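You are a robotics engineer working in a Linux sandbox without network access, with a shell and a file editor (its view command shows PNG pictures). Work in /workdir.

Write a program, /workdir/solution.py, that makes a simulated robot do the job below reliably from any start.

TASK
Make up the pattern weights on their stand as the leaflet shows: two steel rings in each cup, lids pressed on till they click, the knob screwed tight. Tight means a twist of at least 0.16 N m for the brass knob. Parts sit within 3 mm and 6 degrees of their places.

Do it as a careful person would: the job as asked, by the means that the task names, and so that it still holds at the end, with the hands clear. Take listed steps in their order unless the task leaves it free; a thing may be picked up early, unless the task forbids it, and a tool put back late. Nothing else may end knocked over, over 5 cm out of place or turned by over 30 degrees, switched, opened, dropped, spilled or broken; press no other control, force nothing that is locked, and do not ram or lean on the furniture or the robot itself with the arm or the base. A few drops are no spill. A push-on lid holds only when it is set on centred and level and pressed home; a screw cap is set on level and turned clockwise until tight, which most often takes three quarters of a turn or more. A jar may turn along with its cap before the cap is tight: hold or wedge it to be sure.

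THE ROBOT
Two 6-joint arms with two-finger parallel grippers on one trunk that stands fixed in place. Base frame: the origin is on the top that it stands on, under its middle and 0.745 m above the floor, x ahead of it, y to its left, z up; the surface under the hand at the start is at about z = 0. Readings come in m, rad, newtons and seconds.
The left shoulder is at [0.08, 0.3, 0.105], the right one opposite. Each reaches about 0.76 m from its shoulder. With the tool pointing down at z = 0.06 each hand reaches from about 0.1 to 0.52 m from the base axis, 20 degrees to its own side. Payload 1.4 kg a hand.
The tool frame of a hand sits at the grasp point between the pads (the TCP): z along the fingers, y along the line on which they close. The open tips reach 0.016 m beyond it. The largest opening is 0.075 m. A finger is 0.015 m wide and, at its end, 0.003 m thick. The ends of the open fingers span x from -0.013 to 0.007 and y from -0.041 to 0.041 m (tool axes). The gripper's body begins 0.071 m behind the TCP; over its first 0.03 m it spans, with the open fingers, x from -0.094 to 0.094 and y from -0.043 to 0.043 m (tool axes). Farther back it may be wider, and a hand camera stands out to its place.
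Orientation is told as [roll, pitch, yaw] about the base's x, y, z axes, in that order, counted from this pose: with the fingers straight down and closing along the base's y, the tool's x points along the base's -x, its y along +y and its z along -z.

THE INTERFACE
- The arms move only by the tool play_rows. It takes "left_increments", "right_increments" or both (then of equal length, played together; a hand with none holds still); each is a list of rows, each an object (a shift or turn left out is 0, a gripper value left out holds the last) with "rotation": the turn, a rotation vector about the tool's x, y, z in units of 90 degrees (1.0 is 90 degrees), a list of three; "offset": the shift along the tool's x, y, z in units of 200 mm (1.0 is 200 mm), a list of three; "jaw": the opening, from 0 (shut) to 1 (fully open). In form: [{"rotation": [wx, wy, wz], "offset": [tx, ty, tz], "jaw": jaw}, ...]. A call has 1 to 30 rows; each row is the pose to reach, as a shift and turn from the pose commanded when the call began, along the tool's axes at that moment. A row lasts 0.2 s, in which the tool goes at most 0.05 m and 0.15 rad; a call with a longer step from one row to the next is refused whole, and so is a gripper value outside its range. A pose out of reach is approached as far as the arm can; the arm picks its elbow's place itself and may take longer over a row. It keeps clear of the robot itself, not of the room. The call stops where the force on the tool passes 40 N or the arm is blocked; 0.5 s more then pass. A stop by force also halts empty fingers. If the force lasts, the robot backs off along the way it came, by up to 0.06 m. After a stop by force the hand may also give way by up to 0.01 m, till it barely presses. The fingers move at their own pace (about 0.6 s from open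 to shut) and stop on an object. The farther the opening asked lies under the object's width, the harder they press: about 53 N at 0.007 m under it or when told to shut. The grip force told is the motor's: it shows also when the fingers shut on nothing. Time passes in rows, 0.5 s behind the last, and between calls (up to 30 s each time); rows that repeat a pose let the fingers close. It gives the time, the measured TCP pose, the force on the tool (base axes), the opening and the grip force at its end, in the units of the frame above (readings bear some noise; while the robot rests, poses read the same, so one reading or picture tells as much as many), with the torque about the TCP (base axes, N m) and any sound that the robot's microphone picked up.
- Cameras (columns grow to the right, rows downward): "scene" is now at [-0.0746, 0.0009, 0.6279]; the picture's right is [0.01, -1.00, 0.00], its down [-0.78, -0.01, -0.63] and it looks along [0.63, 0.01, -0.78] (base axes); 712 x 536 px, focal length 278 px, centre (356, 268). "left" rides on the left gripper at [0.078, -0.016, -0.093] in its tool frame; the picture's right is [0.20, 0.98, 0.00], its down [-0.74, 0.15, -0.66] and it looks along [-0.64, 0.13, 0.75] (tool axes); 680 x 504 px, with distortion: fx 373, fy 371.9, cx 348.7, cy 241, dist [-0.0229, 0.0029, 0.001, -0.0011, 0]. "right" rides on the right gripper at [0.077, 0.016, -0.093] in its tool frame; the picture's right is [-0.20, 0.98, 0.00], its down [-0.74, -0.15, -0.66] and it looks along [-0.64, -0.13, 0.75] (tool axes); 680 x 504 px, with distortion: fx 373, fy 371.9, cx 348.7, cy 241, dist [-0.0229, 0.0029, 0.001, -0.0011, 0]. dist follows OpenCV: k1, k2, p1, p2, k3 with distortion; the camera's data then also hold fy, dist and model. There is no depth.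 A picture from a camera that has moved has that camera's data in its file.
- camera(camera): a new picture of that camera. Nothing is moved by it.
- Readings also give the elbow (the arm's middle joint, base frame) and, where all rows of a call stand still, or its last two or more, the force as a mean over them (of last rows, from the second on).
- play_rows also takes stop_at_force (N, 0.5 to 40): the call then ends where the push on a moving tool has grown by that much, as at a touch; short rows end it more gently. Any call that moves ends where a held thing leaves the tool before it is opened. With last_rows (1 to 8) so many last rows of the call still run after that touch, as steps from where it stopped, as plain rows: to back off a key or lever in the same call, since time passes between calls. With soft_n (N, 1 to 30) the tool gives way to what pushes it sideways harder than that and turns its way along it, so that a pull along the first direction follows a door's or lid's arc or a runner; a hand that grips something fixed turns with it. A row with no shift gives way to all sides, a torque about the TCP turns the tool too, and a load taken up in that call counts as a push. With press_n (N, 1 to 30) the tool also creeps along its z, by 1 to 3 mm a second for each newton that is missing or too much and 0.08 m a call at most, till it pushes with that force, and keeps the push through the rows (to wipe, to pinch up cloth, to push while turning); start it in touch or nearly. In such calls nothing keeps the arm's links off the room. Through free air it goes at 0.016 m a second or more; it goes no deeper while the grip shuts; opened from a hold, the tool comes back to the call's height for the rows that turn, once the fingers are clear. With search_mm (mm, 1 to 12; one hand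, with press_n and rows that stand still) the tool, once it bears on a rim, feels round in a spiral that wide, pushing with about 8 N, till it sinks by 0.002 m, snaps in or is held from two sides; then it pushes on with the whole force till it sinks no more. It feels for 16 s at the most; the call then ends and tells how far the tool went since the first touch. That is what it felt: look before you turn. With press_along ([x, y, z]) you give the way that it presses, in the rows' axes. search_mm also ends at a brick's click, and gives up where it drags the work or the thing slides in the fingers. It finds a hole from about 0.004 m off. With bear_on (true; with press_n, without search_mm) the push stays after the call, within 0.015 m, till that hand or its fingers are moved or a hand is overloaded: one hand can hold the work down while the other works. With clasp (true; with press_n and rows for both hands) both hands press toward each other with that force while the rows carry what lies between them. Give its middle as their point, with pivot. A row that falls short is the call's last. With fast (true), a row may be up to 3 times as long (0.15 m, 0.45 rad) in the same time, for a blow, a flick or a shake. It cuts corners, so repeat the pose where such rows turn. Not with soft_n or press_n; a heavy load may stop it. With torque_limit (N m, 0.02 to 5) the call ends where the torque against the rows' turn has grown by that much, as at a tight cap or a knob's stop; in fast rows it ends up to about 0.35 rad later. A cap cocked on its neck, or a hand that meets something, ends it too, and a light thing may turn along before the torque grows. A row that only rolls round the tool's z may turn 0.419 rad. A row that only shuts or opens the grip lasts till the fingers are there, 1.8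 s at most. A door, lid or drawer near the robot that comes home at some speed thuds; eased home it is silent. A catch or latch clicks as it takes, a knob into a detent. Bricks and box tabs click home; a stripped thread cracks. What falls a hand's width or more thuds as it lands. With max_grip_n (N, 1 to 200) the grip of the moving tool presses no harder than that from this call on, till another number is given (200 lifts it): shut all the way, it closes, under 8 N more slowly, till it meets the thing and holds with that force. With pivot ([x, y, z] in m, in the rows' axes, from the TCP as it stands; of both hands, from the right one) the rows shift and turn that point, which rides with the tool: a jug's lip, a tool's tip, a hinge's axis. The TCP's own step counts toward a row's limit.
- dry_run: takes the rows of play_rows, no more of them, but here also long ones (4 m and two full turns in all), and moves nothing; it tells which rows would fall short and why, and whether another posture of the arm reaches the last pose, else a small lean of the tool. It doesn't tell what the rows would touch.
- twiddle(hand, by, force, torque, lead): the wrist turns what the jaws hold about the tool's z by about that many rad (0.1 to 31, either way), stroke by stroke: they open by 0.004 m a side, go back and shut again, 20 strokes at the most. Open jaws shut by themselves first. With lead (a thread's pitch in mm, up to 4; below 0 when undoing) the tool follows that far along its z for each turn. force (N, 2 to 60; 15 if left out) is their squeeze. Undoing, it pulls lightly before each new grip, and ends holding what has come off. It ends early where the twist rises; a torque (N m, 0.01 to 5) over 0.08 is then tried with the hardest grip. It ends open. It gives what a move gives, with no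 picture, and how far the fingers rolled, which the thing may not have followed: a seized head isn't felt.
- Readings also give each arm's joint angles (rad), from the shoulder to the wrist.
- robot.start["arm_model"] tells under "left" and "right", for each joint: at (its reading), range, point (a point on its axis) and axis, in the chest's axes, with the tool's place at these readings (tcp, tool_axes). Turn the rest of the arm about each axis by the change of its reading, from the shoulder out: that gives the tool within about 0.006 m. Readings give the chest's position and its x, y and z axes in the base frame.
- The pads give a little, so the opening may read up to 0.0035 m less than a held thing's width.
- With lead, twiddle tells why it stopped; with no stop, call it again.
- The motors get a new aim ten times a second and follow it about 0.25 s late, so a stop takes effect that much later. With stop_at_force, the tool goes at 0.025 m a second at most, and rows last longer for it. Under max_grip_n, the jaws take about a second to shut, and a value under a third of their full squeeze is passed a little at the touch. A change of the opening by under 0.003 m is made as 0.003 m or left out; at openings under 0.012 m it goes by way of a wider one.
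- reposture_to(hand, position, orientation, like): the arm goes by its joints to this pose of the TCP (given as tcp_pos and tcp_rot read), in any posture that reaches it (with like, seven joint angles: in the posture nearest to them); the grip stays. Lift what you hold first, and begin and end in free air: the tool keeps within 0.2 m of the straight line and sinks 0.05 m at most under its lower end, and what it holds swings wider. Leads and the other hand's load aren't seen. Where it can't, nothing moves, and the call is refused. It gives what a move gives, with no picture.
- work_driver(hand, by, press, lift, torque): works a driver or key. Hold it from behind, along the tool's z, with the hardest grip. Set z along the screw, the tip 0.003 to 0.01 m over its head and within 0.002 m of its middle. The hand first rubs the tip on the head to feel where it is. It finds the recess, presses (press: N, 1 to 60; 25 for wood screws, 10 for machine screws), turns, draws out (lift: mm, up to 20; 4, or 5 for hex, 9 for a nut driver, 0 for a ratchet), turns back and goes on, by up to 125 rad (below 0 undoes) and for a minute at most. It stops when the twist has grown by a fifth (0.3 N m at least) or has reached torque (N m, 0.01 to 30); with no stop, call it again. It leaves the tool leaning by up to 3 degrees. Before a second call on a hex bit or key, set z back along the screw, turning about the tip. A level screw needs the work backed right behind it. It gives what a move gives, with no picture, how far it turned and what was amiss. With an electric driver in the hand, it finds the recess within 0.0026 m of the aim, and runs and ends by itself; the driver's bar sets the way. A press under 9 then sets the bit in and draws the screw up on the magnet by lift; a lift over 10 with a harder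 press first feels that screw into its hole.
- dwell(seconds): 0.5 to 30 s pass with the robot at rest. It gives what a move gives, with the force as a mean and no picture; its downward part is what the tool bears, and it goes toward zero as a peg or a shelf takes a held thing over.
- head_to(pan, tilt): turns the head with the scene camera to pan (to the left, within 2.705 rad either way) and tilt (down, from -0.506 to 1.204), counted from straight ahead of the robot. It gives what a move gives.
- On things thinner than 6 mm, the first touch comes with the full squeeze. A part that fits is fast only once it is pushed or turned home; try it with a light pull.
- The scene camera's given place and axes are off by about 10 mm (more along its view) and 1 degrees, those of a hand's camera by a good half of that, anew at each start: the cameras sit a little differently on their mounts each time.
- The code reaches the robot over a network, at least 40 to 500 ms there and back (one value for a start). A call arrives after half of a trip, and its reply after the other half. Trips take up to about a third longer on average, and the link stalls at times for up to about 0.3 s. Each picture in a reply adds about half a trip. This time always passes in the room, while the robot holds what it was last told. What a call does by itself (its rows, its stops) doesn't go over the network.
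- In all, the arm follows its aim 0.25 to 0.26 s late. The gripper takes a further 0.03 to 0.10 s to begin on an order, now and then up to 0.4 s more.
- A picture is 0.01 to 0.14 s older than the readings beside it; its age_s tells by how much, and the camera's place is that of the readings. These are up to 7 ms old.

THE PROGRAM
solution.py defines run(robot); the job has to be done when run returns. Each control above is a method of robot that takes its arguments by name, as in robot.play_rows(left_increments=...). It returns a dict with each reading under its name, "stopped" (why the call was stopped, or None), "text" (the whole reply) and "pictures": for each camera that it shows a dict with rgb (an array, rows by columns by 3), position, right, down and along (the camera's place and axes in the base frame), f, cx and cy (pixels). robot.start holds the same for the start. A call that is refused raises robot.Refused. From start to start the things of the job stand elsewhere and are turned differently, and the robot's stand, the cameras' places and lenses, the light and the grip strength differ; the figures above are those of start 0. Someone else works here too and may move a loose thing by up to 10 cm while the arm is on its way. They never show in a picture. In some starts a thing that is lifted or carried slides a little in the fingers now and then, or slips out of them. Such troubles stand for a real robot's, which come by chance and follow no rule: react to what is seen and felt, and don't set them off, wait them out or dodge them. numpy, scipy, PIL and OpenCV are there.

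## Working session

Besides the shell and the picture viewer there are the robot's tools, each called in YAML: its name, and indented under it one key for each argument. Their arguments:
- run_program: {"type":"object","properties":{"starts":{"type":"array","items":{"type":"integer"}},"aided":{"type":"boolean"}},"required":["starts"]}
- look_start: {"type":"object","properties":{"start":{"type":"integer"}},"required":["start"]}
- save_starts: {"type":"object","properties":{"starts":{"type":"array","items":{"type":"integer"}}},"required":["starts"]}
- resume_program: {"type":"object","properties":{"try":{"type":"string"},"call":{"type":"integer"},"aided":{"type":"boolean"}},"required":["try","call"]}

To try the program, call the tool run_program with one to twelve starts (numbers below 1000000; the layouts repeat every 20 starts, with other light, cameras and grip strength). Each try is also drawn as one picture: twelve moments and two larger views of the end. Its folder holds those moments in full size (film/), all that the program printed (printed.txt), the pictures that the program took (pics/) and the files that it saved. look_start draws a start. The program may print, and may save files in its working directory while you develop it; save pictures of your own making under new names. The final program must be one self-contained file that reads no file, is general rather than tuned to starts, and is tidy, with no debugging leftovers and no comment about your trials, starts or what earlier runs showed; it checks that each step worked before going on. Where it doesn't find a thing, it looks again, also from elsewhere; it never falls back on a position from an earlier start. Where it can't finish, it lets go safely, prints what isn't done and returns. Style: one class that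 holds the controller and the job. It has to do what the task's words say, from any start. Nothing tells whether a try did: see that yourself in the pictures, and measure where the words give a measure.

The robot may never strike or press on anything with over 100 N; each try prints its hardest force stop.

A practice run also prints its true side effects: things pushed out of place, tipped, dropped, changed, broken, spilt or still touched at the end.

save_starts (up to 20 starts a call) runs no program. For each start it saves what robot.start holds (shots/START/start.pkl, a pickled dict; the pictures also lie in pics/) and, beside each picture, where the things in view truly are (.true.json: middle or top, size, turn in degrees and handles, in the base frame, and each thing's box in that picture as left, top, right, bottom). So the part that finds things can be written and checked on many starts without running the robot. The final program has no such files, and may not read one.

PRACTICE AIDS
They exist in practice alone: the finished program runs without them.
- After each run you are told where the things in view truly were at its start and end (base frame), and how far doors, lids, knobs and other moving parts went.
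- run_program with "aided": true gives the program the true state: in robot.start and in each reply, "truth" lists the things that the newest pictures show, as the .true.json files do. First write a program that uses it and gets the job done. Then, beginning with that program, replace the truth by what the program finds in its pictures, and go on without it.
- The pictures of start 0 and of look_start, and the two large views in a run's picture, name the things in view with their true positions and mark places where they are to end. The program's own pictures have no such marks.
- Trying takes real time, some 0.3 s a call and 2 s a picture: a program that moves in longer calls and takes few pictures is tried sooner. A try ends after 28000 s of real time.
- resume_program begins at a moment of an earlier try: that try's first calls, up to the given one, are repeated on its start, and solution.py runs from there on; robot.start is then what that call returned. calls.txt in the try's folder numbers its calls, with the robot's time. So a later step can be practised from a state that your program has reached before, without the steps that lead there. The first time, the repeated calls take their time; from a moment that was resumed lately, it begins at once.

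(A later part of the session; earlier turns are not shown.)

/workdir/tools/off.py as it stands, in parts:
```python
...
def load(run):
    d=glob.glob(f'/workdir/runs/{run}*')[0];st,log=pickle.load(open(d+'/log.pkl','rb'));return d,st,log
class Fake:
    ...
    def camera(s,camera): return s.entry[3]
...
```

```bash
cd /workdir && cat src/b.py
```

```text
# ---------------------------------------------------------------- the controller and the job

class PatternWeights:
    """Controls both arms and makes up the weights."""

    def __init__(self, robot):
        self.robot = robot
        self.reply = robot.start
        self.arms = {side: self.make_arm(side) for side in ('left', 'right')}
        self.greens = {}
        self.things = []
        self.sightings = []
        self.stand = None
        self.stack_top = BASE_TOP

    def make_arm(self, side):
        model, mirror = self.reply['arm_model'][side], 1 if side == 'right' else -1
        chest = axes_pose(self.reply['chest position'], self.reply['chest axes'])
        axes = np.array(model['axis'])[JOINTS] @ chest[:3, :3].T
        arm = SimpleNamespace(
            side=side, mirror=mirror, errors=USUAL_ERRORS.copy(), mount_prior=None, held=None, jaw=FULL_OPENING,
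            zero=np.array(model['at'])[JOINTS], limits=np.array(model['range'])[JOINTS],
            points=apply(chest, np.array(model['point'])[JOINTS]),
            axes=axes / np.linalg.norm(axes, axis=1, keepdims=True),
            tool=chest @ axes_pose(model['tcp'], model['tool_axes']),
            mount=axes_pose([0.0773, 0.016 * mirror, -0.0933],
                            [(-0.2027 * mirror, 0.9792, 0), (-0.7385, -0.1529 * mirror, -0.6567),
                             (-0.6431, -0.133 * mirror, 0.7541)]))
        arm.told_mount = np.linalg.inv(self.read_pose(arm)) @ make_view(self.reply['pictures'][side]).camera
        self.rest_aim(arm)
        return arm

    # ------------------------------------------------------------ readings and motion

    def read_pose(self, arm):
        roll, pitch, yaw = self.reply[f'{arm.side}_tcp_rot']
        return hand_pose(self.reply[f'{arm.side}_tcp_pos'], -pitch, yaw, roll)

    def joints(self, arm, read_pose=None):
        """The joint readings, made finer by the tool pose that was read with them."""
        target = self.read_pose(arm) if read_pose is None else read_pose
        joints = np.array(self.reply[f'{arm.side}_joint angles'])[JOINTS]
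        return joints + joint_step(arm, joints, target)[0]

    def tool(self, arm):
        return tool_pose(arm, self.joints(arm) - arm.errors[PLAY] * arm.trailing)

    def opening(self, arm):
        return self.reply[f'{arm.side}_opening']

    def rest_aim(self, arm):
        """After a stop the robot counts its next rows from where the arm has got to."""
        arm.aim = self.joints(arm)
        arm.command = chain(arm, arm.aim)[0]
        arm.trailing = np.zeros(6)

    def play(self, arm, path, lead=True, **options):
        """Sends one row for each set of joint angles; tells whether all of them were played."""
        for first in range(0, len(path), 30):
            rows, start = [], arm.command
            for joints in path[first:first + 30]:
                arm.trailing = np.clip(arm.trailing + (joints - arm.aim) / 0.006, -1, 1) * lead
                arm.aim = joints
                arm.command = chain(arm, joints + (TRAIL + arm.errors[PLAY]) * arm.trailing)[0]
                step = np.linalg.inv(start) @ arm.command
                rows.append({'offset': (step[:3, 3] / 0.2).tolist(), 'jaw': arm.jaw / FULL_OPENING,
                             'rotation': (turn_between(np.eye(4), step) / (np.pi / 2)).tolist()})
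            self.reply = self.robot.play_rows(**{f'{arm.side}_increments': rows}, **options)
            if self.reply['stopped'] or 'as far as the arm can' in self.reply['text']:
                self.rest_aim(arm)
                return False
        return True

    @staticmethod
    def swing_path(arm, start, end, pace=0.03):
        """Joint angles, one set a row, that ease from start to end."""
        tools = [chain(arm, joints)[0] for joints in np.linspace(start, end, 9)]
        need = max(max(np.linalg.norm(b[:3, 3] - a[:3, 3]), 0.3 * np.linalg.norm(turn_between(a, b)))
                   for a, b in zip(tools, tools[1:]))
        count = int(np.ceil(8 * need / pace)) + 1
        strides = np.r_[0.5, np.ones(count - 1), 0.5]
        return [start + (end - start) * share for share in np.cumsum(strides) / strides.sum()] + [end]

    def line(self, arm, target, pace=0.015, **options):
        """Moves the tool straight to the target; tells whether it got there unstopped."""
        start = tool_pose(arm, arm.aim)
        step = np.r_[target[:3, 3] - start[:3, 3], turn_between(start, target)]
        count = int(max(np.linalg.norm(step[:3]), 0.15 * np.linalg.norm(step[3:])) / pace) + 1
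        path = [arm.aim]
        for share in np.arange(1, count + 1) / count:
            path.append(solve_joints(arm, twist(step * share, start[:3, 3]) @ start, path[-1], 0.0))
            if path[-1] is None:
                return False
        return self.play(arm, path[1:] + path[-1:], **options)

    def shift(self, arm, offset, **options):
        return self.line(arm, pose(offset) @ tool_pose(arm, arm.aim), **options)

    def settle(self, arm, target, within=0.001):
        """Brings the tool to a nearby target, with a dying shake that frees the joints of friction."""
        for _ in range(3):
            goal = solve_joints(arm, target, arm.aim, 0.0)
            if goal is None:
                return False
            shake = [goal + TRAIL * size * (-1) ** (row // 2)
                     for row, size in enumerate(np.linspace(2.0, 0.5, 18))]
            if not self.play(arm, self.swing_path(arm, arm.aim, goal)[:-2] + shake + [goal], lead=False):
                return False
            arm.command = chain(arm, (goal + self.joints(arm)) / 2)[0]
            if np.linalg.norm(self.tool(arm)[:3, 3] - target[:3, 3]) < within:
                break
        return True

    def set_jaw(self, arm, opening, **options):
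        arm.jaw = float(np.clip(opening, 0, FULL_OPENING))
        self.play(arm, [arm.aim] * 3, **options)

    def obstacles(self, skip=None):
        """Upright cylinders (x, y, radius, top) around what stands on the table."""
        found = [(0, 0, 9, 0.013)]
        found += [(*thing.place[:2, 3], thing.kind.radius, thing.place[2, 3] + thing.kind.height)
                  for thing in self.things if thing is not skip]
        if self.stand:
            centre = self.stand.place[:2, 3]
            found += [(*centre, 0.008, ROD_TOP), (*centre, 0.033, self.stack_top)]
            found += [(*apply(self.stand.place, [x, y, 0])[:2], 0.047, BASE_TOP)
                      for x in (-0.063, 0, 0.063) for y in (-0.032, 0.032)]
        return np.array(found)

    @staticmethod
    def clearance(tool, balls, obstacles):
        centres = apply(tool, balls[:, :3])[:, None]
        beside = np.maximum(flat_distance(centres[..., :2], obstacles[:, :2]) - obstacles[:, 2], 0)
        above = np.maximum(centres[..., 2] - obstacles[:, 3], 0)
        return (np.hypot(beside, above) - balls[:, 3:]).min()

    @staticmethod
    def clears_arm(arm, joints):
        """The camera, on its stalk, has to stay off the arm's own base."""
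        return flat_distance((chain(arm, joints)[0] @ arm.mount)[:3, 3], arm.points[0]) > 0.13

    def reachable(self, arm, target):
        joints = solve_joints(arm, target)
        return joints if joints is not None and self.clears_arm(arm, joints) else None

    def swing(self, arm, goal):
        """Swings the arm to these joint angles, by way of a raised posture where needed."""
        obstacles = self.obstacles()
        start = arm.aim
        up, down = np.r_[start[0], RAISED], np.r_[goal[0], RAISED]
        paths, scores = [], []
        for stops in ([goal], [up, goal], [down, goal], [up, down, goal]):
            path = sum((self.swing_path(arm, a, b) for a, b in zip([start] + stops, stops)), [])
            gaps = [self.clearance(tool_pose(arm, joints), HAND_BALLS, obstacles) for joints in [start] + path]
            paths.append(path)
            scores.append(min(min(gaps) - min(0.025, gaps[0] - 0.002, gaps[-1] - 0.002), 0)
                          - 0.01 * (not all(self.clears_arm(arm, joints) for joints in path)))
            if scores[-1] == 0:
                break
        return self.play(arm, paths[int(np.argmax(scores))])

    def travel(self, arm, target):
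        goal = solve_joints(arm, target, margin=0.02)
        return goal is not None and self.swing(arm, goal)

    def park(self, arm, outward=0.4):
        goal = np.r_[-outward * arm.mirror, RAISED]
        if np.abs(goal - arm.aim).max() > 0.05:
            self.swing(arm, goal)

    def vantage(self, arm, point, pitch, swivel=0.0, distance=0.24, lift=0.0, wary=False):
        """Joint angles, as near to the wish as can be, from which the camera sees a point.

        The point shows beyond the fingertips, or with lift so many radians nearer to them.
        A wary hand stays above the rod or well away from it, as the stand may have been moved.
        """
        obstacles = self.obstacles()
        changes = [(lean, turn, farther) for lean in np.arange(-0.75, 0.5, 0.15)
                   for turn in np.arange(-1.6, 1.7, 0.2) for farther in (-0.05, 0, 0.05)]
        for lean, turn, farther in sorted(changes, key=lambda c: 2 * abs(c[0]) + abs(c[1]) + 6 * abs(c[2])):
            heading, slant = bearing(arm, point) + swivel + turn, pitch + lean + 0.4 + lift
            eye = point + (distance + farther) * (np.cos(slant) * UP - np.sin(slant) * toward(heading))
            target = hand_pose((0, 0, 0), pitch + lean, heading)
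            target[:3, 3] = eye - apply(target, arm.mount[:3, 3])
            if wary and target[2, 3] < ROD_TOP + 0.025 and flat_distance(target[:3, 3], point) < 0.155:
                continue
            if flat_distance(eye, arm.points[0]) > 0.12 and self.clearance(target, HAND_BALLS, obstacles) > 0.03:
                joints = self.reachable(arm, target)
                if joints is not None:
                    return joints
        return None

    # ------------------------------------------------------------ seeing

    def scene_view(self):
        view = make_view(self.robot.camera(camera='scene')['pictures']['scene'])
        self.greens.setdefault('scene', table_green(view))
        return view

    def hand_view(self, arm):
        view = make_view(self.robot.camera(camera=arm.side)['pictures'][arm.side])
        view.joints = self.joints(arm, view.camera @ np.linalg.inv(arm.told_mount))
        view.trailing = arm.trailing
        view.tool = tool_pose(arm, view.joints - arm.errors[PLAY] * arm.trailing)
        if arm.mount_prior is None:
            self.find_mount(arm, view)
        view.camera = camera_pose(arm, view.joints, view.trailing)[0]
        hide(view, self.finger_solids(arm, view.tool), 4)
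        view.hidden[415:] = True
        if arm.side not in self.greens:
            self.greens[arm.side] = table_green(view)
        return view

    def finger_solids(self, arm, tool):
        half = [0, self.opening(arm) / 2, 0]
        return [apply(tool, (solid + half) * [1, side, 1]) for solid in FINGER_SOLIDS for side in (1, -1)]

    def find_mount(self, arm, view):
        """Finds how the camera sits on the hand from where it sees the fingers."""
        view.camera = arm.mount
        fingers, eye = finger_shape(self.opening(arm), arm.mirror), arm.mount[:3, 3]
        right, down, along = arm.mount[:3, :3].T
        starts = search(view, fingers, [pose(along * depth) for depth in np.linspace(-0.012, 0.012, 7)],
                        shift_grid((right, 0.016, 0.0007), (down, 0.016, 0.0007)))
        fit = best_fit(view, fingers, np.eye(4), starts[:3], ERROR_SPREAD[SEAT], (8, 5, 3, 2, 2), eye)
        correction = np.linalg.inv(fit.place)
        arm.errors[SEAT] = np.r_[apply(correction, eye) - eye, turn_between(np.eye(4), correction)]
        arm.mount_prior = arm.errors[SEAT].copy(), fit.certainty
        return fit

    @staticmethod
    def fit_part(view, kind, point, doubt=1.0, reach=0.012):
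        """Fits a part that stands near the point; doubt widens the spread of height and tilt."""
        ray = point - view.camera[:3, 3]
        step = 2.2 * np.linalg.norm(ray) / view.focal[0]
        shifts = shift_grid(((1, 0, 0), reach, step), ((0, 1, 0), reach, step))
        yaws = np.arange(8) * SIXTH / 8 if kind.hexagonal else [0.0]
        starts = search(view, kind.shape, [upright([*point[:2], TRAY_FLOOR], yaw) for yaw in yaws], shifts)
        if starts:
            deeper = [pose(ray / ray[2] * 0.001 * doubt * k) @ starts[0] for k in (-3, -1.5, 0, 1.5, 3)]
            starts = search(view, kind.shape, deeper, shifts[np.abs(shifts).max(1) < 0.004])[:3]
        spread = [0.01, 0.01, 0.002 * doubt, 0.008 * doubt, 0.008 * doubt, 0.1]
        return best_fit(view, kind.shape, None, starts, spread)

    def parts_in(self, view, green, doubt=1.0):
        """The parts that a view shows clearly, each with its name and fit."""
        fits = [(name, self.fit_part(view, kind, point, doubt))
                for hue, point, _ in colour_spots(view, green) for name, kind in KINDS.items()
                if kind.hue == hue and np.linalg.norm(point - view.camera[:3, 3]) < 0.4]
        taken, found = [], []
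        for name, fit in sorted(fits, key=lambda entry: -support(entry[1])):
            kind = KINDS[name]
            if (fit.quality < 0.7 or not shows_rims(view, kind.shape, fit.place)
                    or any(flat_distance(fit.place[:3, 3], point) < 0.03 for point in taken)):
                continue
            taken.append(fit.place[:3, 3])
            if seen_share(view, kind.shape, fit.place) > 0.5 and green_around(view, green, kind, fit.place) > 0.3:
                found.append((name, fit))
        return found

    def note_part(self, name, place):
        """Enters a part in the map, or gives the entry that it already has."""
        for thing in self.things:
            if thing.name == name and flat_distance(thing.place[:3, 3], place[:3, 3]) < 0.03:
                return thing
        thing = SimpleNamespace(name=name, kind=KINDS[name], place=upright([*place[:2, 3], TRAY_FLOOR], yaw_of(place)))
        self.things.append(thing)
        return thing

    def fit_stand(self, view, reach, doubt=1.0, place=None):
        """Fits the stand within reach of a place, by default where it was last known to be."""
        model, place = stand_shape(self.stack_top), self.stand.place if place is None else place
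        step = max(0.001, reach / 24)
        places = [pose(rise * doubt * UP) @ place @ upright((0, 0, 0), yaw)
                  for rise in (-0.002, 0, 0.002) for yaw in np.array([-1, 0, 1]) * reach]
        starts = search(view, model, places, shift_grid(((1, 0, 0), reach, step), ((0, 1, 0), reach, step)))
        spread = [reach, reach, 0.002 * doubt, 0.006 * doubt, 0.006 * doubt, 2 * reach]
        return best_fit(view, model, place, starts[:3], spread, (6, 4, 3, 2, 2))

    def spot_stand(self):
        """Finds the stand roughly, with the scene camera and the arms out of its way."""
        for arm in self.arms.values():
            self.park(arm, 0.9)
        view = self.scene_view()
        score, place = stand_spot(view, self.greens['scene'])
        if score < 0.4:
            raise RuntimeError('the stand is not to be seen')
        self.stand = SimpleNamespace(kind=None, place=place)
        return view

    def view_stand(self, arm, pitch, swivel, doubt):
        """A view of the whole stand and its fit; a stand that was moved is sought anew."""
        for _ in range(3):
            goal = self.vantage(arm, self.stand.place[:3, 3] + 0.04 * UP, pitch, swivel, 0.33, 0.2, wary=True)
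            if goal is not None and self.swing(arm, goal):
                view = self.hand_view(arm)
                fit = self.fit_stand(view, 0.05, doubt)
                if fit.quality > 0.68:
                    return view, fit
            self.spot_stand()
            swivel += 0.15
        raise RuntimeError('the stand could not be measured')

    # ------------------------------------------------------------ calibration

    def sight(self, arm, view, fits):
        """Takes a view, with the things that were fitted in it, into the calibration."""
        self.sightings.append(SimpleNamespace(arm=arm, view=view, pairs=self.paired(fits), jitter=np.zeros(6)))
        view.slopes = None
        self.adjust()

    def paired(self, fits):
        """The matches of the good fits, each turned into the frame that its thing has in the map."""
        pairs = []
        for thing, fit in fits:
            if fit.quality > 0.68 and fit.count > 25:
                turned = yaw_of(fit.place) - yaw_of(thing.place)
                if thing.kind is None or thing.kind.hexagonal:
                    turned -= wrap(turned, SIXTH)
                fit.matches[0].points = apply(upright((0, 0, 0), turned), fit.matches[0].points)
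                pairs.append((thing, fit.matches[0]))
        return pairs

    def review_sightings(self):
        """Fits everything anew in each view, now that the cameras' places are nearly known."""
        spread = [0.003, 0.003, 0.002, 0.005, 0.005, 0.02]
        for sighting in self.sightings:
            view = sighting.view
            models = [(thing, stand_shape(BASE_TOP)) for thing, _ in sighting.pairs if thing.kind is None]
            models += [(thing, thing.kind.shape) for thing in self.things]
            sighting.pairs = self.paired([
                (thing, refine([view], model, thing.place, spread, (3, 2, 2))) for thing, model in models
                if seen_share(view, model, thing.place) > 0.5
                and np.linalg.norm(thing.place[:3, 3] - view.camera[:3, 3]) < 0.42])
        self.adjust()
        confirmed = [thing for sighting in self.sightings for thing, _ in sighting.pairs]
        self.things = [thing for thing in self.things if any(thing is other for other in confirmed)]

    def adjust(self):
        """Fits the arms' errors and the things' places to all sightings, and drops false ones."""
        while True:
            for _ in range(4):
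                misfits = self.adjust_once()
            worst = max(misfits, key=lambda misfit: misfit[0], default=(0.0,))
            if worst[0] < 2.0:
                return
            worst[1].pairs = [pair for pair in worst[1].pairs if pair is not worst[2]]

    def adjust_once(self):
        arms = list(self.arms.values())
        things = list({id(thing): thing for s in self.sightings for thing, _ in s.pairs}.values())
        sizes = [len(USUAL_ERRORS)] * len(arms) + [3] * len(things) + [6] * len(self.sightings)
        owners = arms + things + self.sightings
        columns = {id(owner): slice(end - size, end) for owner, size, end in zip(owners, sizes, np.cumsum(sizes))}
        normal, pull, misfits = np.eye(sum(sizes)), np.zeros(sum(sizes)), []
        for arm in arms:
            certainty, expected = np.diag(ERROR_SPREAD ** -2), USUAL_ERRORS.copy()
            at_rest = np.c_[(twist_basis(-arm.tool[:3, 3]) @ chain(arm, arm.zero)[1])[:3], np.eye(3, 15)]
            certainty += at_rest.T @ at_rest / 0.008 ** 2
            if arm.mount_prior:
                expected[SEAT], certainty[SEAT, SEAT] = arm.mount_prior
            normal[columns[id(arm)], columns[id(arm)]] = certainty
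            pull[columns[id(arm)]] = certainty @ (expected - arm.errors)
        for sighting in self.sightings:
            own = columns[id(sighting)]
            normal[own, own], pull[own] = np.diag(VIEW_SPREAD ** -2), -sighting.jitter / VIEW_SPREAD ** 2
            camera, by_errors = camera_pose(sighting.arm, sighting.view.joints, sighting.view.trailing)
            sighting.view.camera = twist(sighting.jitter, camera[:3, 3]) @ camera
            for pair in sighting.pairs:
                thing, match = pair
                errors, slopes = edge_errors(match, thing.place)
                basis = np.zeros((6, len(pull)))
                basis[:, columns[id(sighting.arm)]] = -by_errors
                basis[:, own] = -twist_basis(camera[:3, 3])
                basis[:, columns[id(thing)]] = twist_basis(thing.place[:3, 3])[:, [0, 1, 5]]
                if thing.kind and not thing.kind.hexagonal:
                    basis[:, columns[id(thing)].stop - 1] = 0
                weighted = slopes.T * match.weights / 4
                normal += basis.T @ (weighted @ slopes) @ basis
                pull += basis.T @ (weighted @ errors)
                misfits.append((np.sqrt(np.average(errors ** 2, weights=match.weights)), sighting, pair))
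        step = np.linalg.solve(normal, pull)
        for arm in arms:
            arm.errors += step[columns[id(arm)]]
        for sighting in self.sightings:
            sighting.jitter += step[columns[id(sighting)]]
        for thing in things:
            x, y, yaw = step[columns[id(thing)]]
            thing.place = upright(thing.place[:3, 3] + [x, y, 0], yaw_of(thing.place) + yaw)
        return misfits

    def calibrate(self):
        """Learns the errors of each arm from views of its tray and of the stand, and maps the parts."""
        for arm in self.arms.values():
            self.play(arm, self.swing_path(arm, arm.aim, np.r_[arm.aim[0], RAISED]))
        spots = colour_spots(self.spot_stand(), self.greens['scene'])
        spots = np.array([point for _, point, score in spots if score > 0.55])
        for arm in self.arms.values():
            middle = np.median(spots[(self.stand.place[1, 3] - spots[:, 1]) * arm.mirror > 0.08], 0)
            for pitch, swivel, distance, doubt in ((0.0, 0.0, 0.25, 5), (0.3, 0.5, 0.23, 5),
                                                   (0.3, -0.5, 0.23, 3), (0.65, 0.0, 0.19, 2)):
                goal = self.vantage(arm, middle, pitch, swivel, distance, 0.08)
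                if goal is not None and self.swing(arm, goal):
                    view = self.hand_view(arm)
                    self.sight(arm, view, [(self.note_part(name, fit.place), fit)
                                           for name, fit in self.parts_in(view, self.greens[arm.side], doubt)])
            for index, (pitch, swivel) in enumerate(((0.35, 0.0), (0.5, 0.6), (0.5, -0.6))):
                view, fit = self.view_stand(arm, pitch, swivel, 2)
                if flat_distance(fit.place[:3, 3], self.stand.place[:3, 3]) > (0.01 if index else 0.025):
                    self.stand = SimpleNamespace(kind=None, place=upright([*fit.place[:2, 3], 0], yaw_of(fit.place)))
                self.sight(arm, view, [(self.stand, fit)])
            self.park(arm)
        self.review_sightings()
```

```bash
cd /workdir && cat src/c.py src/dev.py src/exp.py; ls src runs runs/012_start17 runs/012_start17/film
```

```text
    # ------------------------------------------------------------ taking a part

    @staticmethod
    def grip_pose(kind, place, pitch, heading):
        """The tool pose that holds a part, standing at the place, by the tips of the pads."""
        tool = hand_pose((0, 0, 0), pitch, heading)
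        tool[:3, 3] = place[:3, 3] + kind.pinch * UP - apply(tool, FINGERTIP)
        return tool

    def rod_headings(self, arm, kind, yaw):
        """Headings of the hand at the rod, the best first; a hexagon has to get the given yaw."""
        straight = bearing(arm, self.stand.place[:3, 3])
        if not kind.hexagonal:
            return straight + np.array([0, 0.25, -0.25, 0.5, -0.5])
        turn = wrap(yaw + SIXTH / 2 - straight, SIXTH)
        return straight + np.array([turn, turn - np.sign(turn) * SIXTH])

    def suits_rod(self, arm, kind, pitch):
        """Tells whether a part that is held at this pitch can be lifted over the rod."""
        above = pose((ROD_TOP + HOVER + 0.006) * UP) @ self.stand.place
        return any(self.reachable(arm, self.grip_pose(kind, above, pitch, heading)) is not None
                   for heading in self.rod_headings(arm, kind, yaw_of(self.stand.place)))

    def plan_grip(self, arm, thing, pitches):
        """Pitch and heading for a grip that keeps fingers and camera off the other things."""
        kind, straight = thing.kind, bearing(arm, thing.place[:3, 3])
        if kind.hexagonal:
            turns = wrap(yaw_of(thing.place) + SIXTH / 2 - straight, SIXTH) + SIXTH * np.arange(-2, 3)
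        else:
            turns = np.arange(-1.6, 1.7, 0.16)
        obstacles, plans = self.obstacles(skip=thing), []
        half = [0, kind.width / 2 + GAP, 0, 0]
        fingers = np.vstack([(FINGER_BALLS + half) * [1, side, 1, 1] for side in (1, -1)])
        for rank, pitch in enumerate(pitches):
            for turn in turns:
                tool = self.grip_pose(kind, thing.place, pitch, straight + turn)
                gap = min(self.clearance(tool, fingers, obstacles[1:]), self.clearance(tool, BODY_BALLS, obstacles))
                if gap > 0.002:
                    plans.append((0.3 * rank + abs(turn) + 150 * max(0.009 - gap, 0), pitch, straight + turn, tool))
        for _, pitch, heading, tool in sorted(plans, key=lambda plan: plan[0]):
            if all(self.reachable(arm, pose(rise * UP) @ tool) is not None for rise in (0, 0.06)):
                return pitch, heading
        return None

    def take(self, arm, thing, pitches):
        """Looks at a part from just above, grips it and lifts it; tells whether it is held."""
        kind = thing.kind
        plan = self.plan_grip(arm, thing, pitches)
        if plan is None:
            return False
        pitch, heading = plan
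        rise = pose((kind.height - kind.pinch + 0.022) * UP)
        arm.jaw = min(kind.width + 2 * GAP, FULL_OPENING)
        above = rise @ self.grip_pose(kind, thing.place, pitch, heading)
        if not self.travel(arm, pose(0.025 * UP) @ above) or not self.line(arm, above):
            return False
        fit = self.fit_part(self.hand_view(arm), kind, thing.place[:3, 3])
        if fit.quality < 0.6:
            return False
        thing.place = upright(fit.place[:3, 3], yaw_of(fit.place))
        if kind.hexagonal:
            heading += wrap(yaw_of(thing.place) + SIXTH / 2 - heading, SIXTH)
        grip = self.grip_pose(kind, thing.place, pitch, heading)
        self.settle(arm, pose((kind.height - kind.pinch + 0.01) * UP) @ grip)
        if not self.line(arm, grip, stop_at_force=10):
            return False
        self.set_jaw(arm, 0.0)
        in_hand = np.linalg.inv(self.tool(arm)) @ upright(thing.place[:3, 3], heading + SIXTH / 2)
        in_hand[1, 3] = 0.0
        arm.held = SimpleNamespace(name=thing.name, kind=kind, in_hand=in_hand)
        self.things = [other for other in self.things if other is not thing]
        self.shift(arm, 0.06 * UP)
        return abs(self.opening(arm) - kind.width) < 0.005

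    # ------------------------------------------------------------ threading

    def fit_held(self, view, arm, tool, own):
        """Fits the held part in a view, from the pose that it had in the hand."""
        held = arm.held
        guess, tip = tool @ held.in_hand, apply(tool, FINGERTIP)
        forward, across = toward(yaw_of(tool) + np.pi), tool[:3, 1]
        shifts = shift_grid((forward, 0.004, 0.001), (UP, 0.005, 0.0005), (across, 0.001 if own else 0.005, 0.0005))
        starts = search(view, held.kind.shape, [twist(np.r_[0, 0, 0, across * tip_angle], tip) @ guess
                                                for tip_angle in (0, -0.08, 0.08, -0.16, 0.16)], shifts)
        spread = [0.003, 0.003, 0.003, 0.05, 0.05, 0.01]
        return best_fit(view, held.kind.shape, guess, starts[:3], spread, (3, 2, 2))

    def watch_pose(self, arm):
        """Puts the idle hand's camera where it sees the rod from the side."""
        goal = self.vantage(arm, self.stand.place[:3, 3] + 0.14 * UP, 0.7, 0.0, 0.27, 0.2, wary=True)
        arm.jaw = FULL_OPENING
        return goal is not None and self.swing(arm, goal)


import pickle, time, traceback, os
np.set_printoptions(suppress=True, precision=1, linewidth=200)
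NAMES={'cup':'weight cup','lid':'weight lid','ring':'steel ring','pincushion':'ring pincushion','knob':'brass knob'}
class Spy:
    def __init__(s,robot):
        s.robot=robot;s.start=robot.start;s.Refused=robot.Refused;s.n=0;s.log=[];s.truth=robot.start.get('truth',[]);s.f=open('log.txt','w');s.last=robot.start;s.truths=list(s.truth)
    def say(s,*a):
        print(f'[{s.n}]',*a,file=s.f,flush=True)
    def __getattr__(s,k):
        def call(**kw):
            r=getattr(s.robot,k)(**kw);s.n+=1
            if 'truth' in r and r.get('pictures'): s.truth=r['truth'];s.truths+=r['truth']
            if k=='camera': s.log.append((s.n,k,kw,r,s.last))
            elif k!='dry_run':
                s.last=r
                ex=[l for l in r['text'].split('\n') if not l.startswith(('left','right','time','chest','head')) or 'reach' in l]
                if ex or r['stopped']: s.say('  !',k,{a:b for a,b in kw.items() if 'incre' not in a},r['stopped'],ex)
            return r
        return call
def overlay(view,fits,name,image=None):
    im=cv2.resize((view.image if image is None else image).astype(np.uint8)[:,:,::-1],None,fx=2,fy=2,interpolation=cv2.INTER_CUBIC)
    for fit in fits:
        for m in fit.matches:
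            if m.view is view:
                for u,w in zip(project(view,apply(fit.place,m.points)),m.weights):
                    cv2.circle(im,tuple((u*2+.5).round().astype(int).tolist()),1,(0,255,0) if w>.3 else (0,0,255),-1)
    cv2.imwrite(name,im[::-1,::-1])
class Dev(PatternWeights):
    def say(s,*a): s.robot.say(*a)
    def find_mount(s,arm,view):
        f=super().find_mount(arm,view);s.say('mount',arm.side,'%.2f'%f.quality,arm.errors[9:]*1e3);return f
    def parts_in(s,view,green,doubt=1.0):
        r=super().parts_in(view,green,doubt);s.say(' parts',' '.join('%s:%.2f'%(n,f.quality) for n,f in r));return r
    def fit_stand(s,view,*a,**k):
        f=super().fit_stand(view,*a,**k);s.say(' stand q %.2f n %d'%(f.quality,f.count),(f.place[:3,3]-s.stand.place[:3,3])*1e3);return f
    def sight(s,arm,view,fits):
        overlay(view,[f for t,f in fits],f'o{s.robot.n:03d}.jpg');super().sight(arm,view,fits)
        s.say('sight',arm.side,len(s.sightings[-1].pairs),'deg',np.degrees(arm.errors[:6]),'mm',arm.errors[6:9]*1e3,'jit',s.sightings[-1].jitter*1e3)
    def true_of(s,name,p,pool=None):
        c=[t for t in (s.robot.truths[::-1] if pool is None else pool) if t['name']==NAMES.get(name.split()[-1],name)]
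        return min(c,key=lambda t:round(np.linalg.norm(np.array(t['centre'][:2])-p[:2])/.03)) if c else None
    def report(s):
        for t in s.things+[s.stand]:
            n=getattr(t,'name','weight stand');q=s.true_of(n,t.place[:3,3])
            s.say('  map',n,t.place[:2,3]*1e3,*((((t.place[:2,3]-q['centre'][:2])*1e3),'%.1f'%np.degrees(wrap(yaw_of(t.place)-np.radians(q['yaw']),SIXTH))) if q else ()))
def run(robot):
    spy=Spy(robot);t0=time.time()
    try: experiment(Dev(spy))
    except Exception:
        spy.say(traceback.format_exc());print(traceback.format_exc()[-600:])
    spy.say('end',spy.last['time'],time.time()-t0)
    pickle.dump((robot.start,spy.log),open('log.pkl','wb'))
def tr(j,name,p):
    q=j.true_of(name,p,j.robot.truth);return (np.array(q['centre'])*1e3,q['yaw'],q['tilt']) if q else None
def experiment(j):
    j.calibrate(); j.report()
    for s in j.sightings: j.say(len(s.pairs),s.jitter*1e3)
    for a in j.arms.values(): j.say(np.degrees(a.errors[:6]),a.errors[6:]*1e3)
    for name,pitch,apex in(('white cup',.8,.047),('ring',.7,.058),('ring',.7,.058),('white lid',.8,.06)):
        kind=KINDS[name];arm=j.arms[kind.side];other=[a for a in j.arms.values() if a is not arm][0]
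        j.watch_pose(other)
        thing=[t for t in j.things if t.name==name][0];p0=thing.place[:3,3].copy()
        ok=j.take(arm,thing,[pitch,pitch-.05,pitch-.1]);j.say('take',name,ok,j.opening(arm),(thing.place[:3,3]-p0)*1e3,arm.held and arm.held.in_hand[:3,3]*1e3)
        if not ok: return
        heading=j.rod_headings(arm,kind,yaw_of(j.stand.place))[0]
        T=upright(j.stand.place[:3,3]+(ROD_TOP+HOVER)*UP,heading+SIXTH/2)@np.linalg.inv(arm.held.in_hand)
        j.travel(arm,pose(.01*UP)@T);j.settle(arm,T)
        for k in range(2):
            tool=j.tool(arm);D=[]
            for a in(arm,other):
                v=j.hand_view(a)
                if a is other: hide(v,j.finger_solids(arm,tool),6)
                h=j.fit_held(v,arm,tool,a is arm);hide(v,[apply(h.place,kind.shape.solids[0])]);st=j.fit_stand(v,.006);overlay(v,[h,st],f'o{j.robot.n:03d}.jpg')
                d=h.place[:3,3]-apply(st.place,ROD_TOP*UP);f=toward(np.arctan2(*(T[1::-1,3]-v.camera[1::-1,3])));D.append((d,f))
                j.say('  view',a.side,'q %.2f'%h.quality,'d',d*1e3,'vs guess',(h.place-tool@arm.held.in_hand)[:3,3]*1e3,'tilt %.1f'%np.degrees(tilt_of(h.place)),'dir',f[:2]*10)
            W=[np.outer(f,f)/9+np.outer(np.cross(f,UP),np.cross(f,UP))/.1 for d,f in D];d=np.linalg.solve(sum(W)[:2,:2],sum(w@d for w,(d,f) in zip(W,D))[:2])
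            j.say('  est',d*1e3,'truth',tr(j,name,T[:3,3]),tr(j,'weight stand',T[:3,3]))
            if k==0: T=pose([*-d,0])@tool;j.settle(arm,T)
        tip=apply(T,FINGERTIP)[2]
        for dz in(.022,.045,tip-apex):
            G=pose(-dz*UP)@T;ok=j.line(arm,G,stop_at_force=10);j.say('  down',dz,ok,(j.tool(arm)-G)[:3,3]*1e3,j.reply[arm.side+'_force'])
            if not ok: return
        if 'lid' in name:
            for k in range(8):
                G=pose(-.003*UP)@G;ok=j.line(arm,G);j.hand_view(other);j.say('  lid',ok,'apex',apply(j.tool(arm),FINGERTIP)*1e3,(j.tool(arm)-G)[:3,3]*1e3,j.reply[arm.side+'_force'],tr(j,name,T[:3,3]))
        j.set_jaw(arm,kind.width+2*GAP);arm.held=None
        j.shift(arm,.02*UP);j.shift(arm,-.05*toward(heading)+.03*UP)
        j.hand_view(other);j.say('  after',tr(j,name,T[:3,3]),tr(j,'white cup',T[:3,3]),tr(j,'weight stand',T[:3,3]))
        j.stack_top=.049
        j.park(arm)
runs:
002_start1
003_start17
004_start17
005_start17
006_start1
006_start3
007_start17
008_start6
010_start17
011_start17
012_start17

runs/012_start17:
calls.txt
film
film.png
log.pkl
log.txt
o007.jpg
o009.jpg
o011.jpg
o013.jpg
o015.jpg
o017.jpg
o019.jpg
o022.jpg
o024.jpg
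o026.jpg
o028.jpg
o030.jpg
o032.jpg
o034.jpg
o049.jpg
o050.jpg
o052.jpg
o053.jpg
pics
printed.txt
solution.py

runs/012_start17/film:
00_0s.png
01_13s.png
02_19s.png
03_32s.png
04_45s.png
05_63s.png
06_77s.png
07_97s.png
08_113s.png
09_133s.png
10_157s.png
11_169s.png

src:
a.py
b.py
c.py
dev.py
exp.py
```

```bash
cd /workdir && tail -22 runs/012_start17/log.txt | cut -c1-420; ls tools; cat tools/ov.py; tail -5 runs/012_start17/calls.txt | cut -c1-300
```

```text
[35] 7 [-0.3 -0.1  0.   0.1 -1.1 -1.3]
[35] 1 [ 0.1 -0.1 -0.  -1.6 -1.4 -1. ]
[35] 1 [ 0.1  0.  -0.  -0.7 -1.2 -0.7]
[35] 1 [-0.2 -0.1 -0.1 -2.2 -0.  -0.1]
[35] [ 0.6  0.3 -0.3  2.6  2.1 -1.2] [ 4.8 -1.5 -0.7  0.3  0.4  1.7 -3.  -6.7 10.   2.   1.   0.2  1.8  1.6  0.3]
[35] [ 0.3  0.2 -0.4  5.7  0.8 -0.9] [20.2 -0.5 -6.  -3.1 -1.2  0.5 -4.3 -2.5 13.   2.   1.   0.   0.9  1.5  0.2]
[43] take white cup True 0.0548 [-0.7  0.4 -0.1] [16.7  0.  27.2]
[49]  stand q 0.84 n 68 [-0.7 -2.   0.6]
[49]   view left q 0.79 d [ 1.6 -2.7 11.2] vs guess [ 2.1 -3.3 -0.1] tilt 1.1 dir [ 4.7 -8.8]
[50]  stand q 0.93 n 245 [1.  0.7 0.2]
[50]   view right q 0.87 d [ 1.9 -2.4 12. ] vs guess [ 4.3 -2.1  0.2] tilt 0.7 dir [6.2 7.8]
[50]   est [ 1.6 -2.7] truth (array([338.,  35., 191.]), 141.0, 2) (array([338.,  38.,  83.]), -100.0, 0)
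[52]  stand q 0.80 n 70 [-0.1 -0.8  0.9]
[52]   view left q 0.80 d [-0.4 -0.9 10.7] vs guess [ 1.8 -3.5 -0. ] tilt 1.2 dir [ 4.6 -8.9]
[53]  stand q 0.92 n 245 [1.  0.7 0.1]
[53]   view right q 0.89 d [-1.  -1.9 12.4] vs guess [ 2.4 -4.8  0.8] tilt 2.1 dir [6.2 7.9]
[53]   est [-0.3 -1.1] truth (array([336.,  38., 190.]), 141.0, 2) (array([338.,  38.,  83.]), -100.0, 0)
[54]   down 0.022 True [-0.2  0.3 -1.5] [1.8, -1.4, 0.7]
[55]   down 0.045 True [-0.2 -0.1 -1.2] [1.3, -0.6, 1.0]
[56]   ! play_rows {'stop_at_force': 10} stopped in row 7 (left hand): the force on the tool changed by as much as was asked; the commanded pose now lies on the row's line, as far along as the tool got ["stopped in row 7 (left hand): the force on the tool changed by as much as was asked; the commanded pose now lies on the row's line, as far along as the tool got"]
[56]   down 0.1446949008535096 False [ 0.1 -0.9 13.9] [0.3, 0.4, 0.1]
[56] end 168.9 83.86855149269104
__pycache__
base.py
cal1.py
cal2.py
cal3.py
col.py
err.py
err2.py
err3.py
fing.py
kin.py
mont.py
off.py
ov.py
shp.py
shp2.py
t1.py
t2.py
tile.py
vis.py
import sys,glob,cv2,numpy as np
d=glob.glob(f'/workdir/runs/{sys.argv[1]}*')[0];cols=int(sys.argv[2]);w=int(sys.argv[3]);ims=[]
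for a in sys.argv[4:]:
    for f in sorted(glob.glob(f'{d}/{a}*.jpg')+glob.glob(f'{d}/{a}*.png')):
        im=cv2.imread(f)
        if '/pics/' in f and 'scene' not in f: im=im[::-1,::-1]
        im=cv2.resize(im,(w,w*504//680),interpolation=cv2.INTER_AREA);cv2.putText(im,f.split('/')[-1][:-4],(5,15),0,.5,(0,255,255),1);ims.append(im)
while len(ims)%cols: ims.append(ims[0]*0)
cv2.imwrite('/workdir/my/t.png',np.vstack([np.hstack(ims[i:i+cols]) for i in range(0,len(ims),cols)]))
52 157.9 s camera
53 159.0 s camera
54 161.6 s play_rows
55 163.7 s play_rows
56 168.9 s play_rows
```

View /workdir/runs/012_start17/film/11_169s.png

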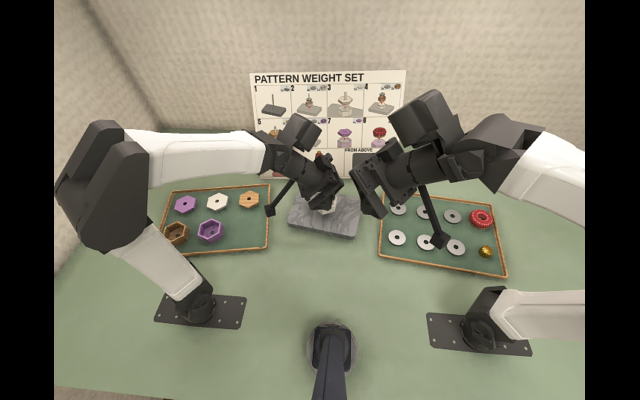

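View /workdir/runs/012_start17/o053.jpg

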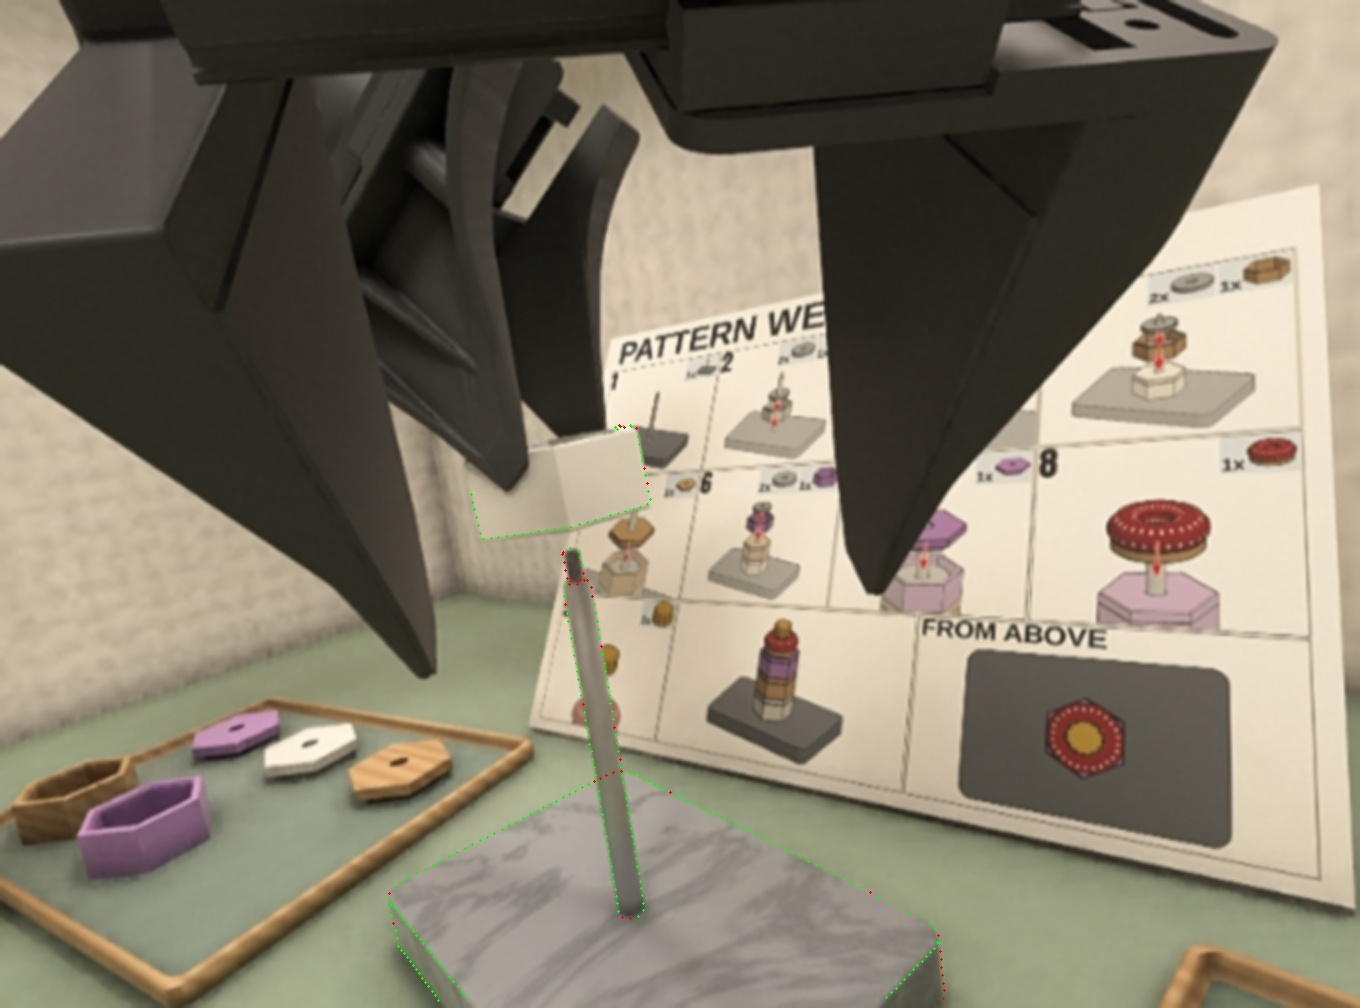

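```bash
cd /workdir && cat > solution.py <<'E'
def run(robot):
    robot.camera(camera='right');robot.camera(camera='left')
    print(robot.start['left_tcp_pos'],robot.start['left_tcp_rot'],robot.start['right_tcp_pos'],robot.start['right_tcp_rot'],list(robot.start.keys()))
    z=[0,0,0]
    robot.play_rows(right_increments=[{'offset':[-.04*k,0,-.05*k],'rotation':[0,.03*k,0]} for k in range(1,5)]);robot.camera(camera='right')
    robot.play_rows(right_increments=[{'offset':[0,-.1*k,0],'rotation':[-.05*k,0,0]} for k in range(1,5)]);robot.camera(camera='right')
E
python3 - <<'E'
import pickle
s=pickle.load(open('/workdir/shots/17/start.pkl','rb'))
print(s['arm_model']['left']['range'])
E
```

```text
[[-2.58309, 3.01942], [-1.53589, 2.05949], [0.0, 0.0], [0.03491, 3.05433], [-1.53589, 1.53589], [0.03491, 3.10669], [-2.05949, 2.05949]]
```

resume_program:
  try: "012_start17"
  call: 56
  aided: true

```text
start 17: the program ran to its end; ended at 175 s after 6 calls; force stops 0; side effects: weights cup white is still touched; weights stand is still touched; picture: runs/013_start17/film.png
truly, at the start (base frame, m): weight stand middle [0.338, 0.038, 0.083], turned -100.0 degrees; weight cup middle [0.267, 0.246, 0.018], turned -81.0 degrees; steel ring middle [0.271, -0.152, 0.009], turned -97.0 degrees; steel ring middle [0.366, -0.164, 0.009], turned -97.0 degrees; steel ring middle [0.263, -0.224, 0.009], turned -97.0 degrees; steel ring middle [0.357, -0.235, 0.009], turned -97.0 degrees; weight cup middle [0.252, 0.337, 0.018], turned -81.0 degrees; steel ring middle [0.254, -0.295, 0.009], turned -97.0 degrees; steel ring middle [0.348, -0.307, 0.009], turned -97.0 degrees; ring pincushion middle [0.34, -0.375, 0.018], turned -97.0 degrees;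 weight lid middle [0.35, 0.353, 0.012], turned -81.0 degrees; weight lid middle [0.366, 0.262, 0.012], turned -81.0 degrees; weight lid middle [0.335, 0.444, 0.012], turned -81.0 degrees; brass knob middle [0.246, -0.364, 0.015], turned -97.0 degrees; cup tray middle [0.301, 0.345, 0.007], turned -81.0 degrees; ring tray middle [0.308, -0.263, 0.007], turned -97.0 degrees
truly, at the end (base frame, m): weight stand middle [0.338, 0.038, 0.083], turned -100.0 degrees; weight cup middle [0.337, 0.038, 0.06], turned 141.0 degrees; steel ring middle [0.271, -0.152, 0.009], turned -97.0 degrees; steel ring middle [0.366, -0.164, 0.009], turned -97.0 degrees; weight cup middle [0.237, 0.427, 0.018], turned -81.0 degrees; steel ring middle [0.263, -0.224, 0.009], turned -97.0 degrees; steel ring middle [0.357, -0.235, 0.009], turned -97.0 degrees; weight cup middle [0.252, 0.337, 0.018], turned -81.0 degrees; steel ring middle [0.254, -0.295, 0.009], turned -97.0 degrees; steel ring middle [0.348, -0.307, 0.009], turned -97.0 degrees; ring pincushion middle [0.34, -0.375, 0.018], turned -97.0 degrees; weight lid middle [0.35, 0.353, 0.012], turned -81.0 degrees; weight lid middle [0.366, 0.262, 0.012], turned -81.0 degrees; weight lid middle [0.335, 0.444, 0.012], turned -81.0 degrees; brass knob middle [0.246, -0.364, 0.015], turned -97.0 degrees; pattern weight set leaflet middle [0.566, 0.048, 0.133], turned -86.0 degrees
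[0.3292, 0.0378, 0.0851] [-0.019, -0.761, -1.196] [0.2439, -0.0644, 0.2056] [0.051, -0.792, 0.848] ['stopped', 'text', 'time', 'left_tcp_pos', 'left_tcp_rot', 'left_force', 'left_torque', 'left_opening', 'left_gripper_force', 'left_joint angles', 'left_elbow', 'right_tcp_pos', 'right_tcp_rot', 'right_force', 'right_torque', 'right_opening', 'right_gripper_force', 'right_joint angles', 'right_elbow', "left joints allow a turn about the tool's z of", 'chest position', 'chest axes', 'head pan, tilt', 'stopped in row 7 (left hand)', 'truth', 'pictures', 'arm_model']
```

```bash
cd /workdir && ls runs/013_start17/pics | tail; python3 tools/ov.py 013 2 800 pics/0*[1-9]_
```

```text
078_right.json
078_right.png
079_left.json
079_left.png
081_right.json
081_right.png
083_right.json
083_right.png
```

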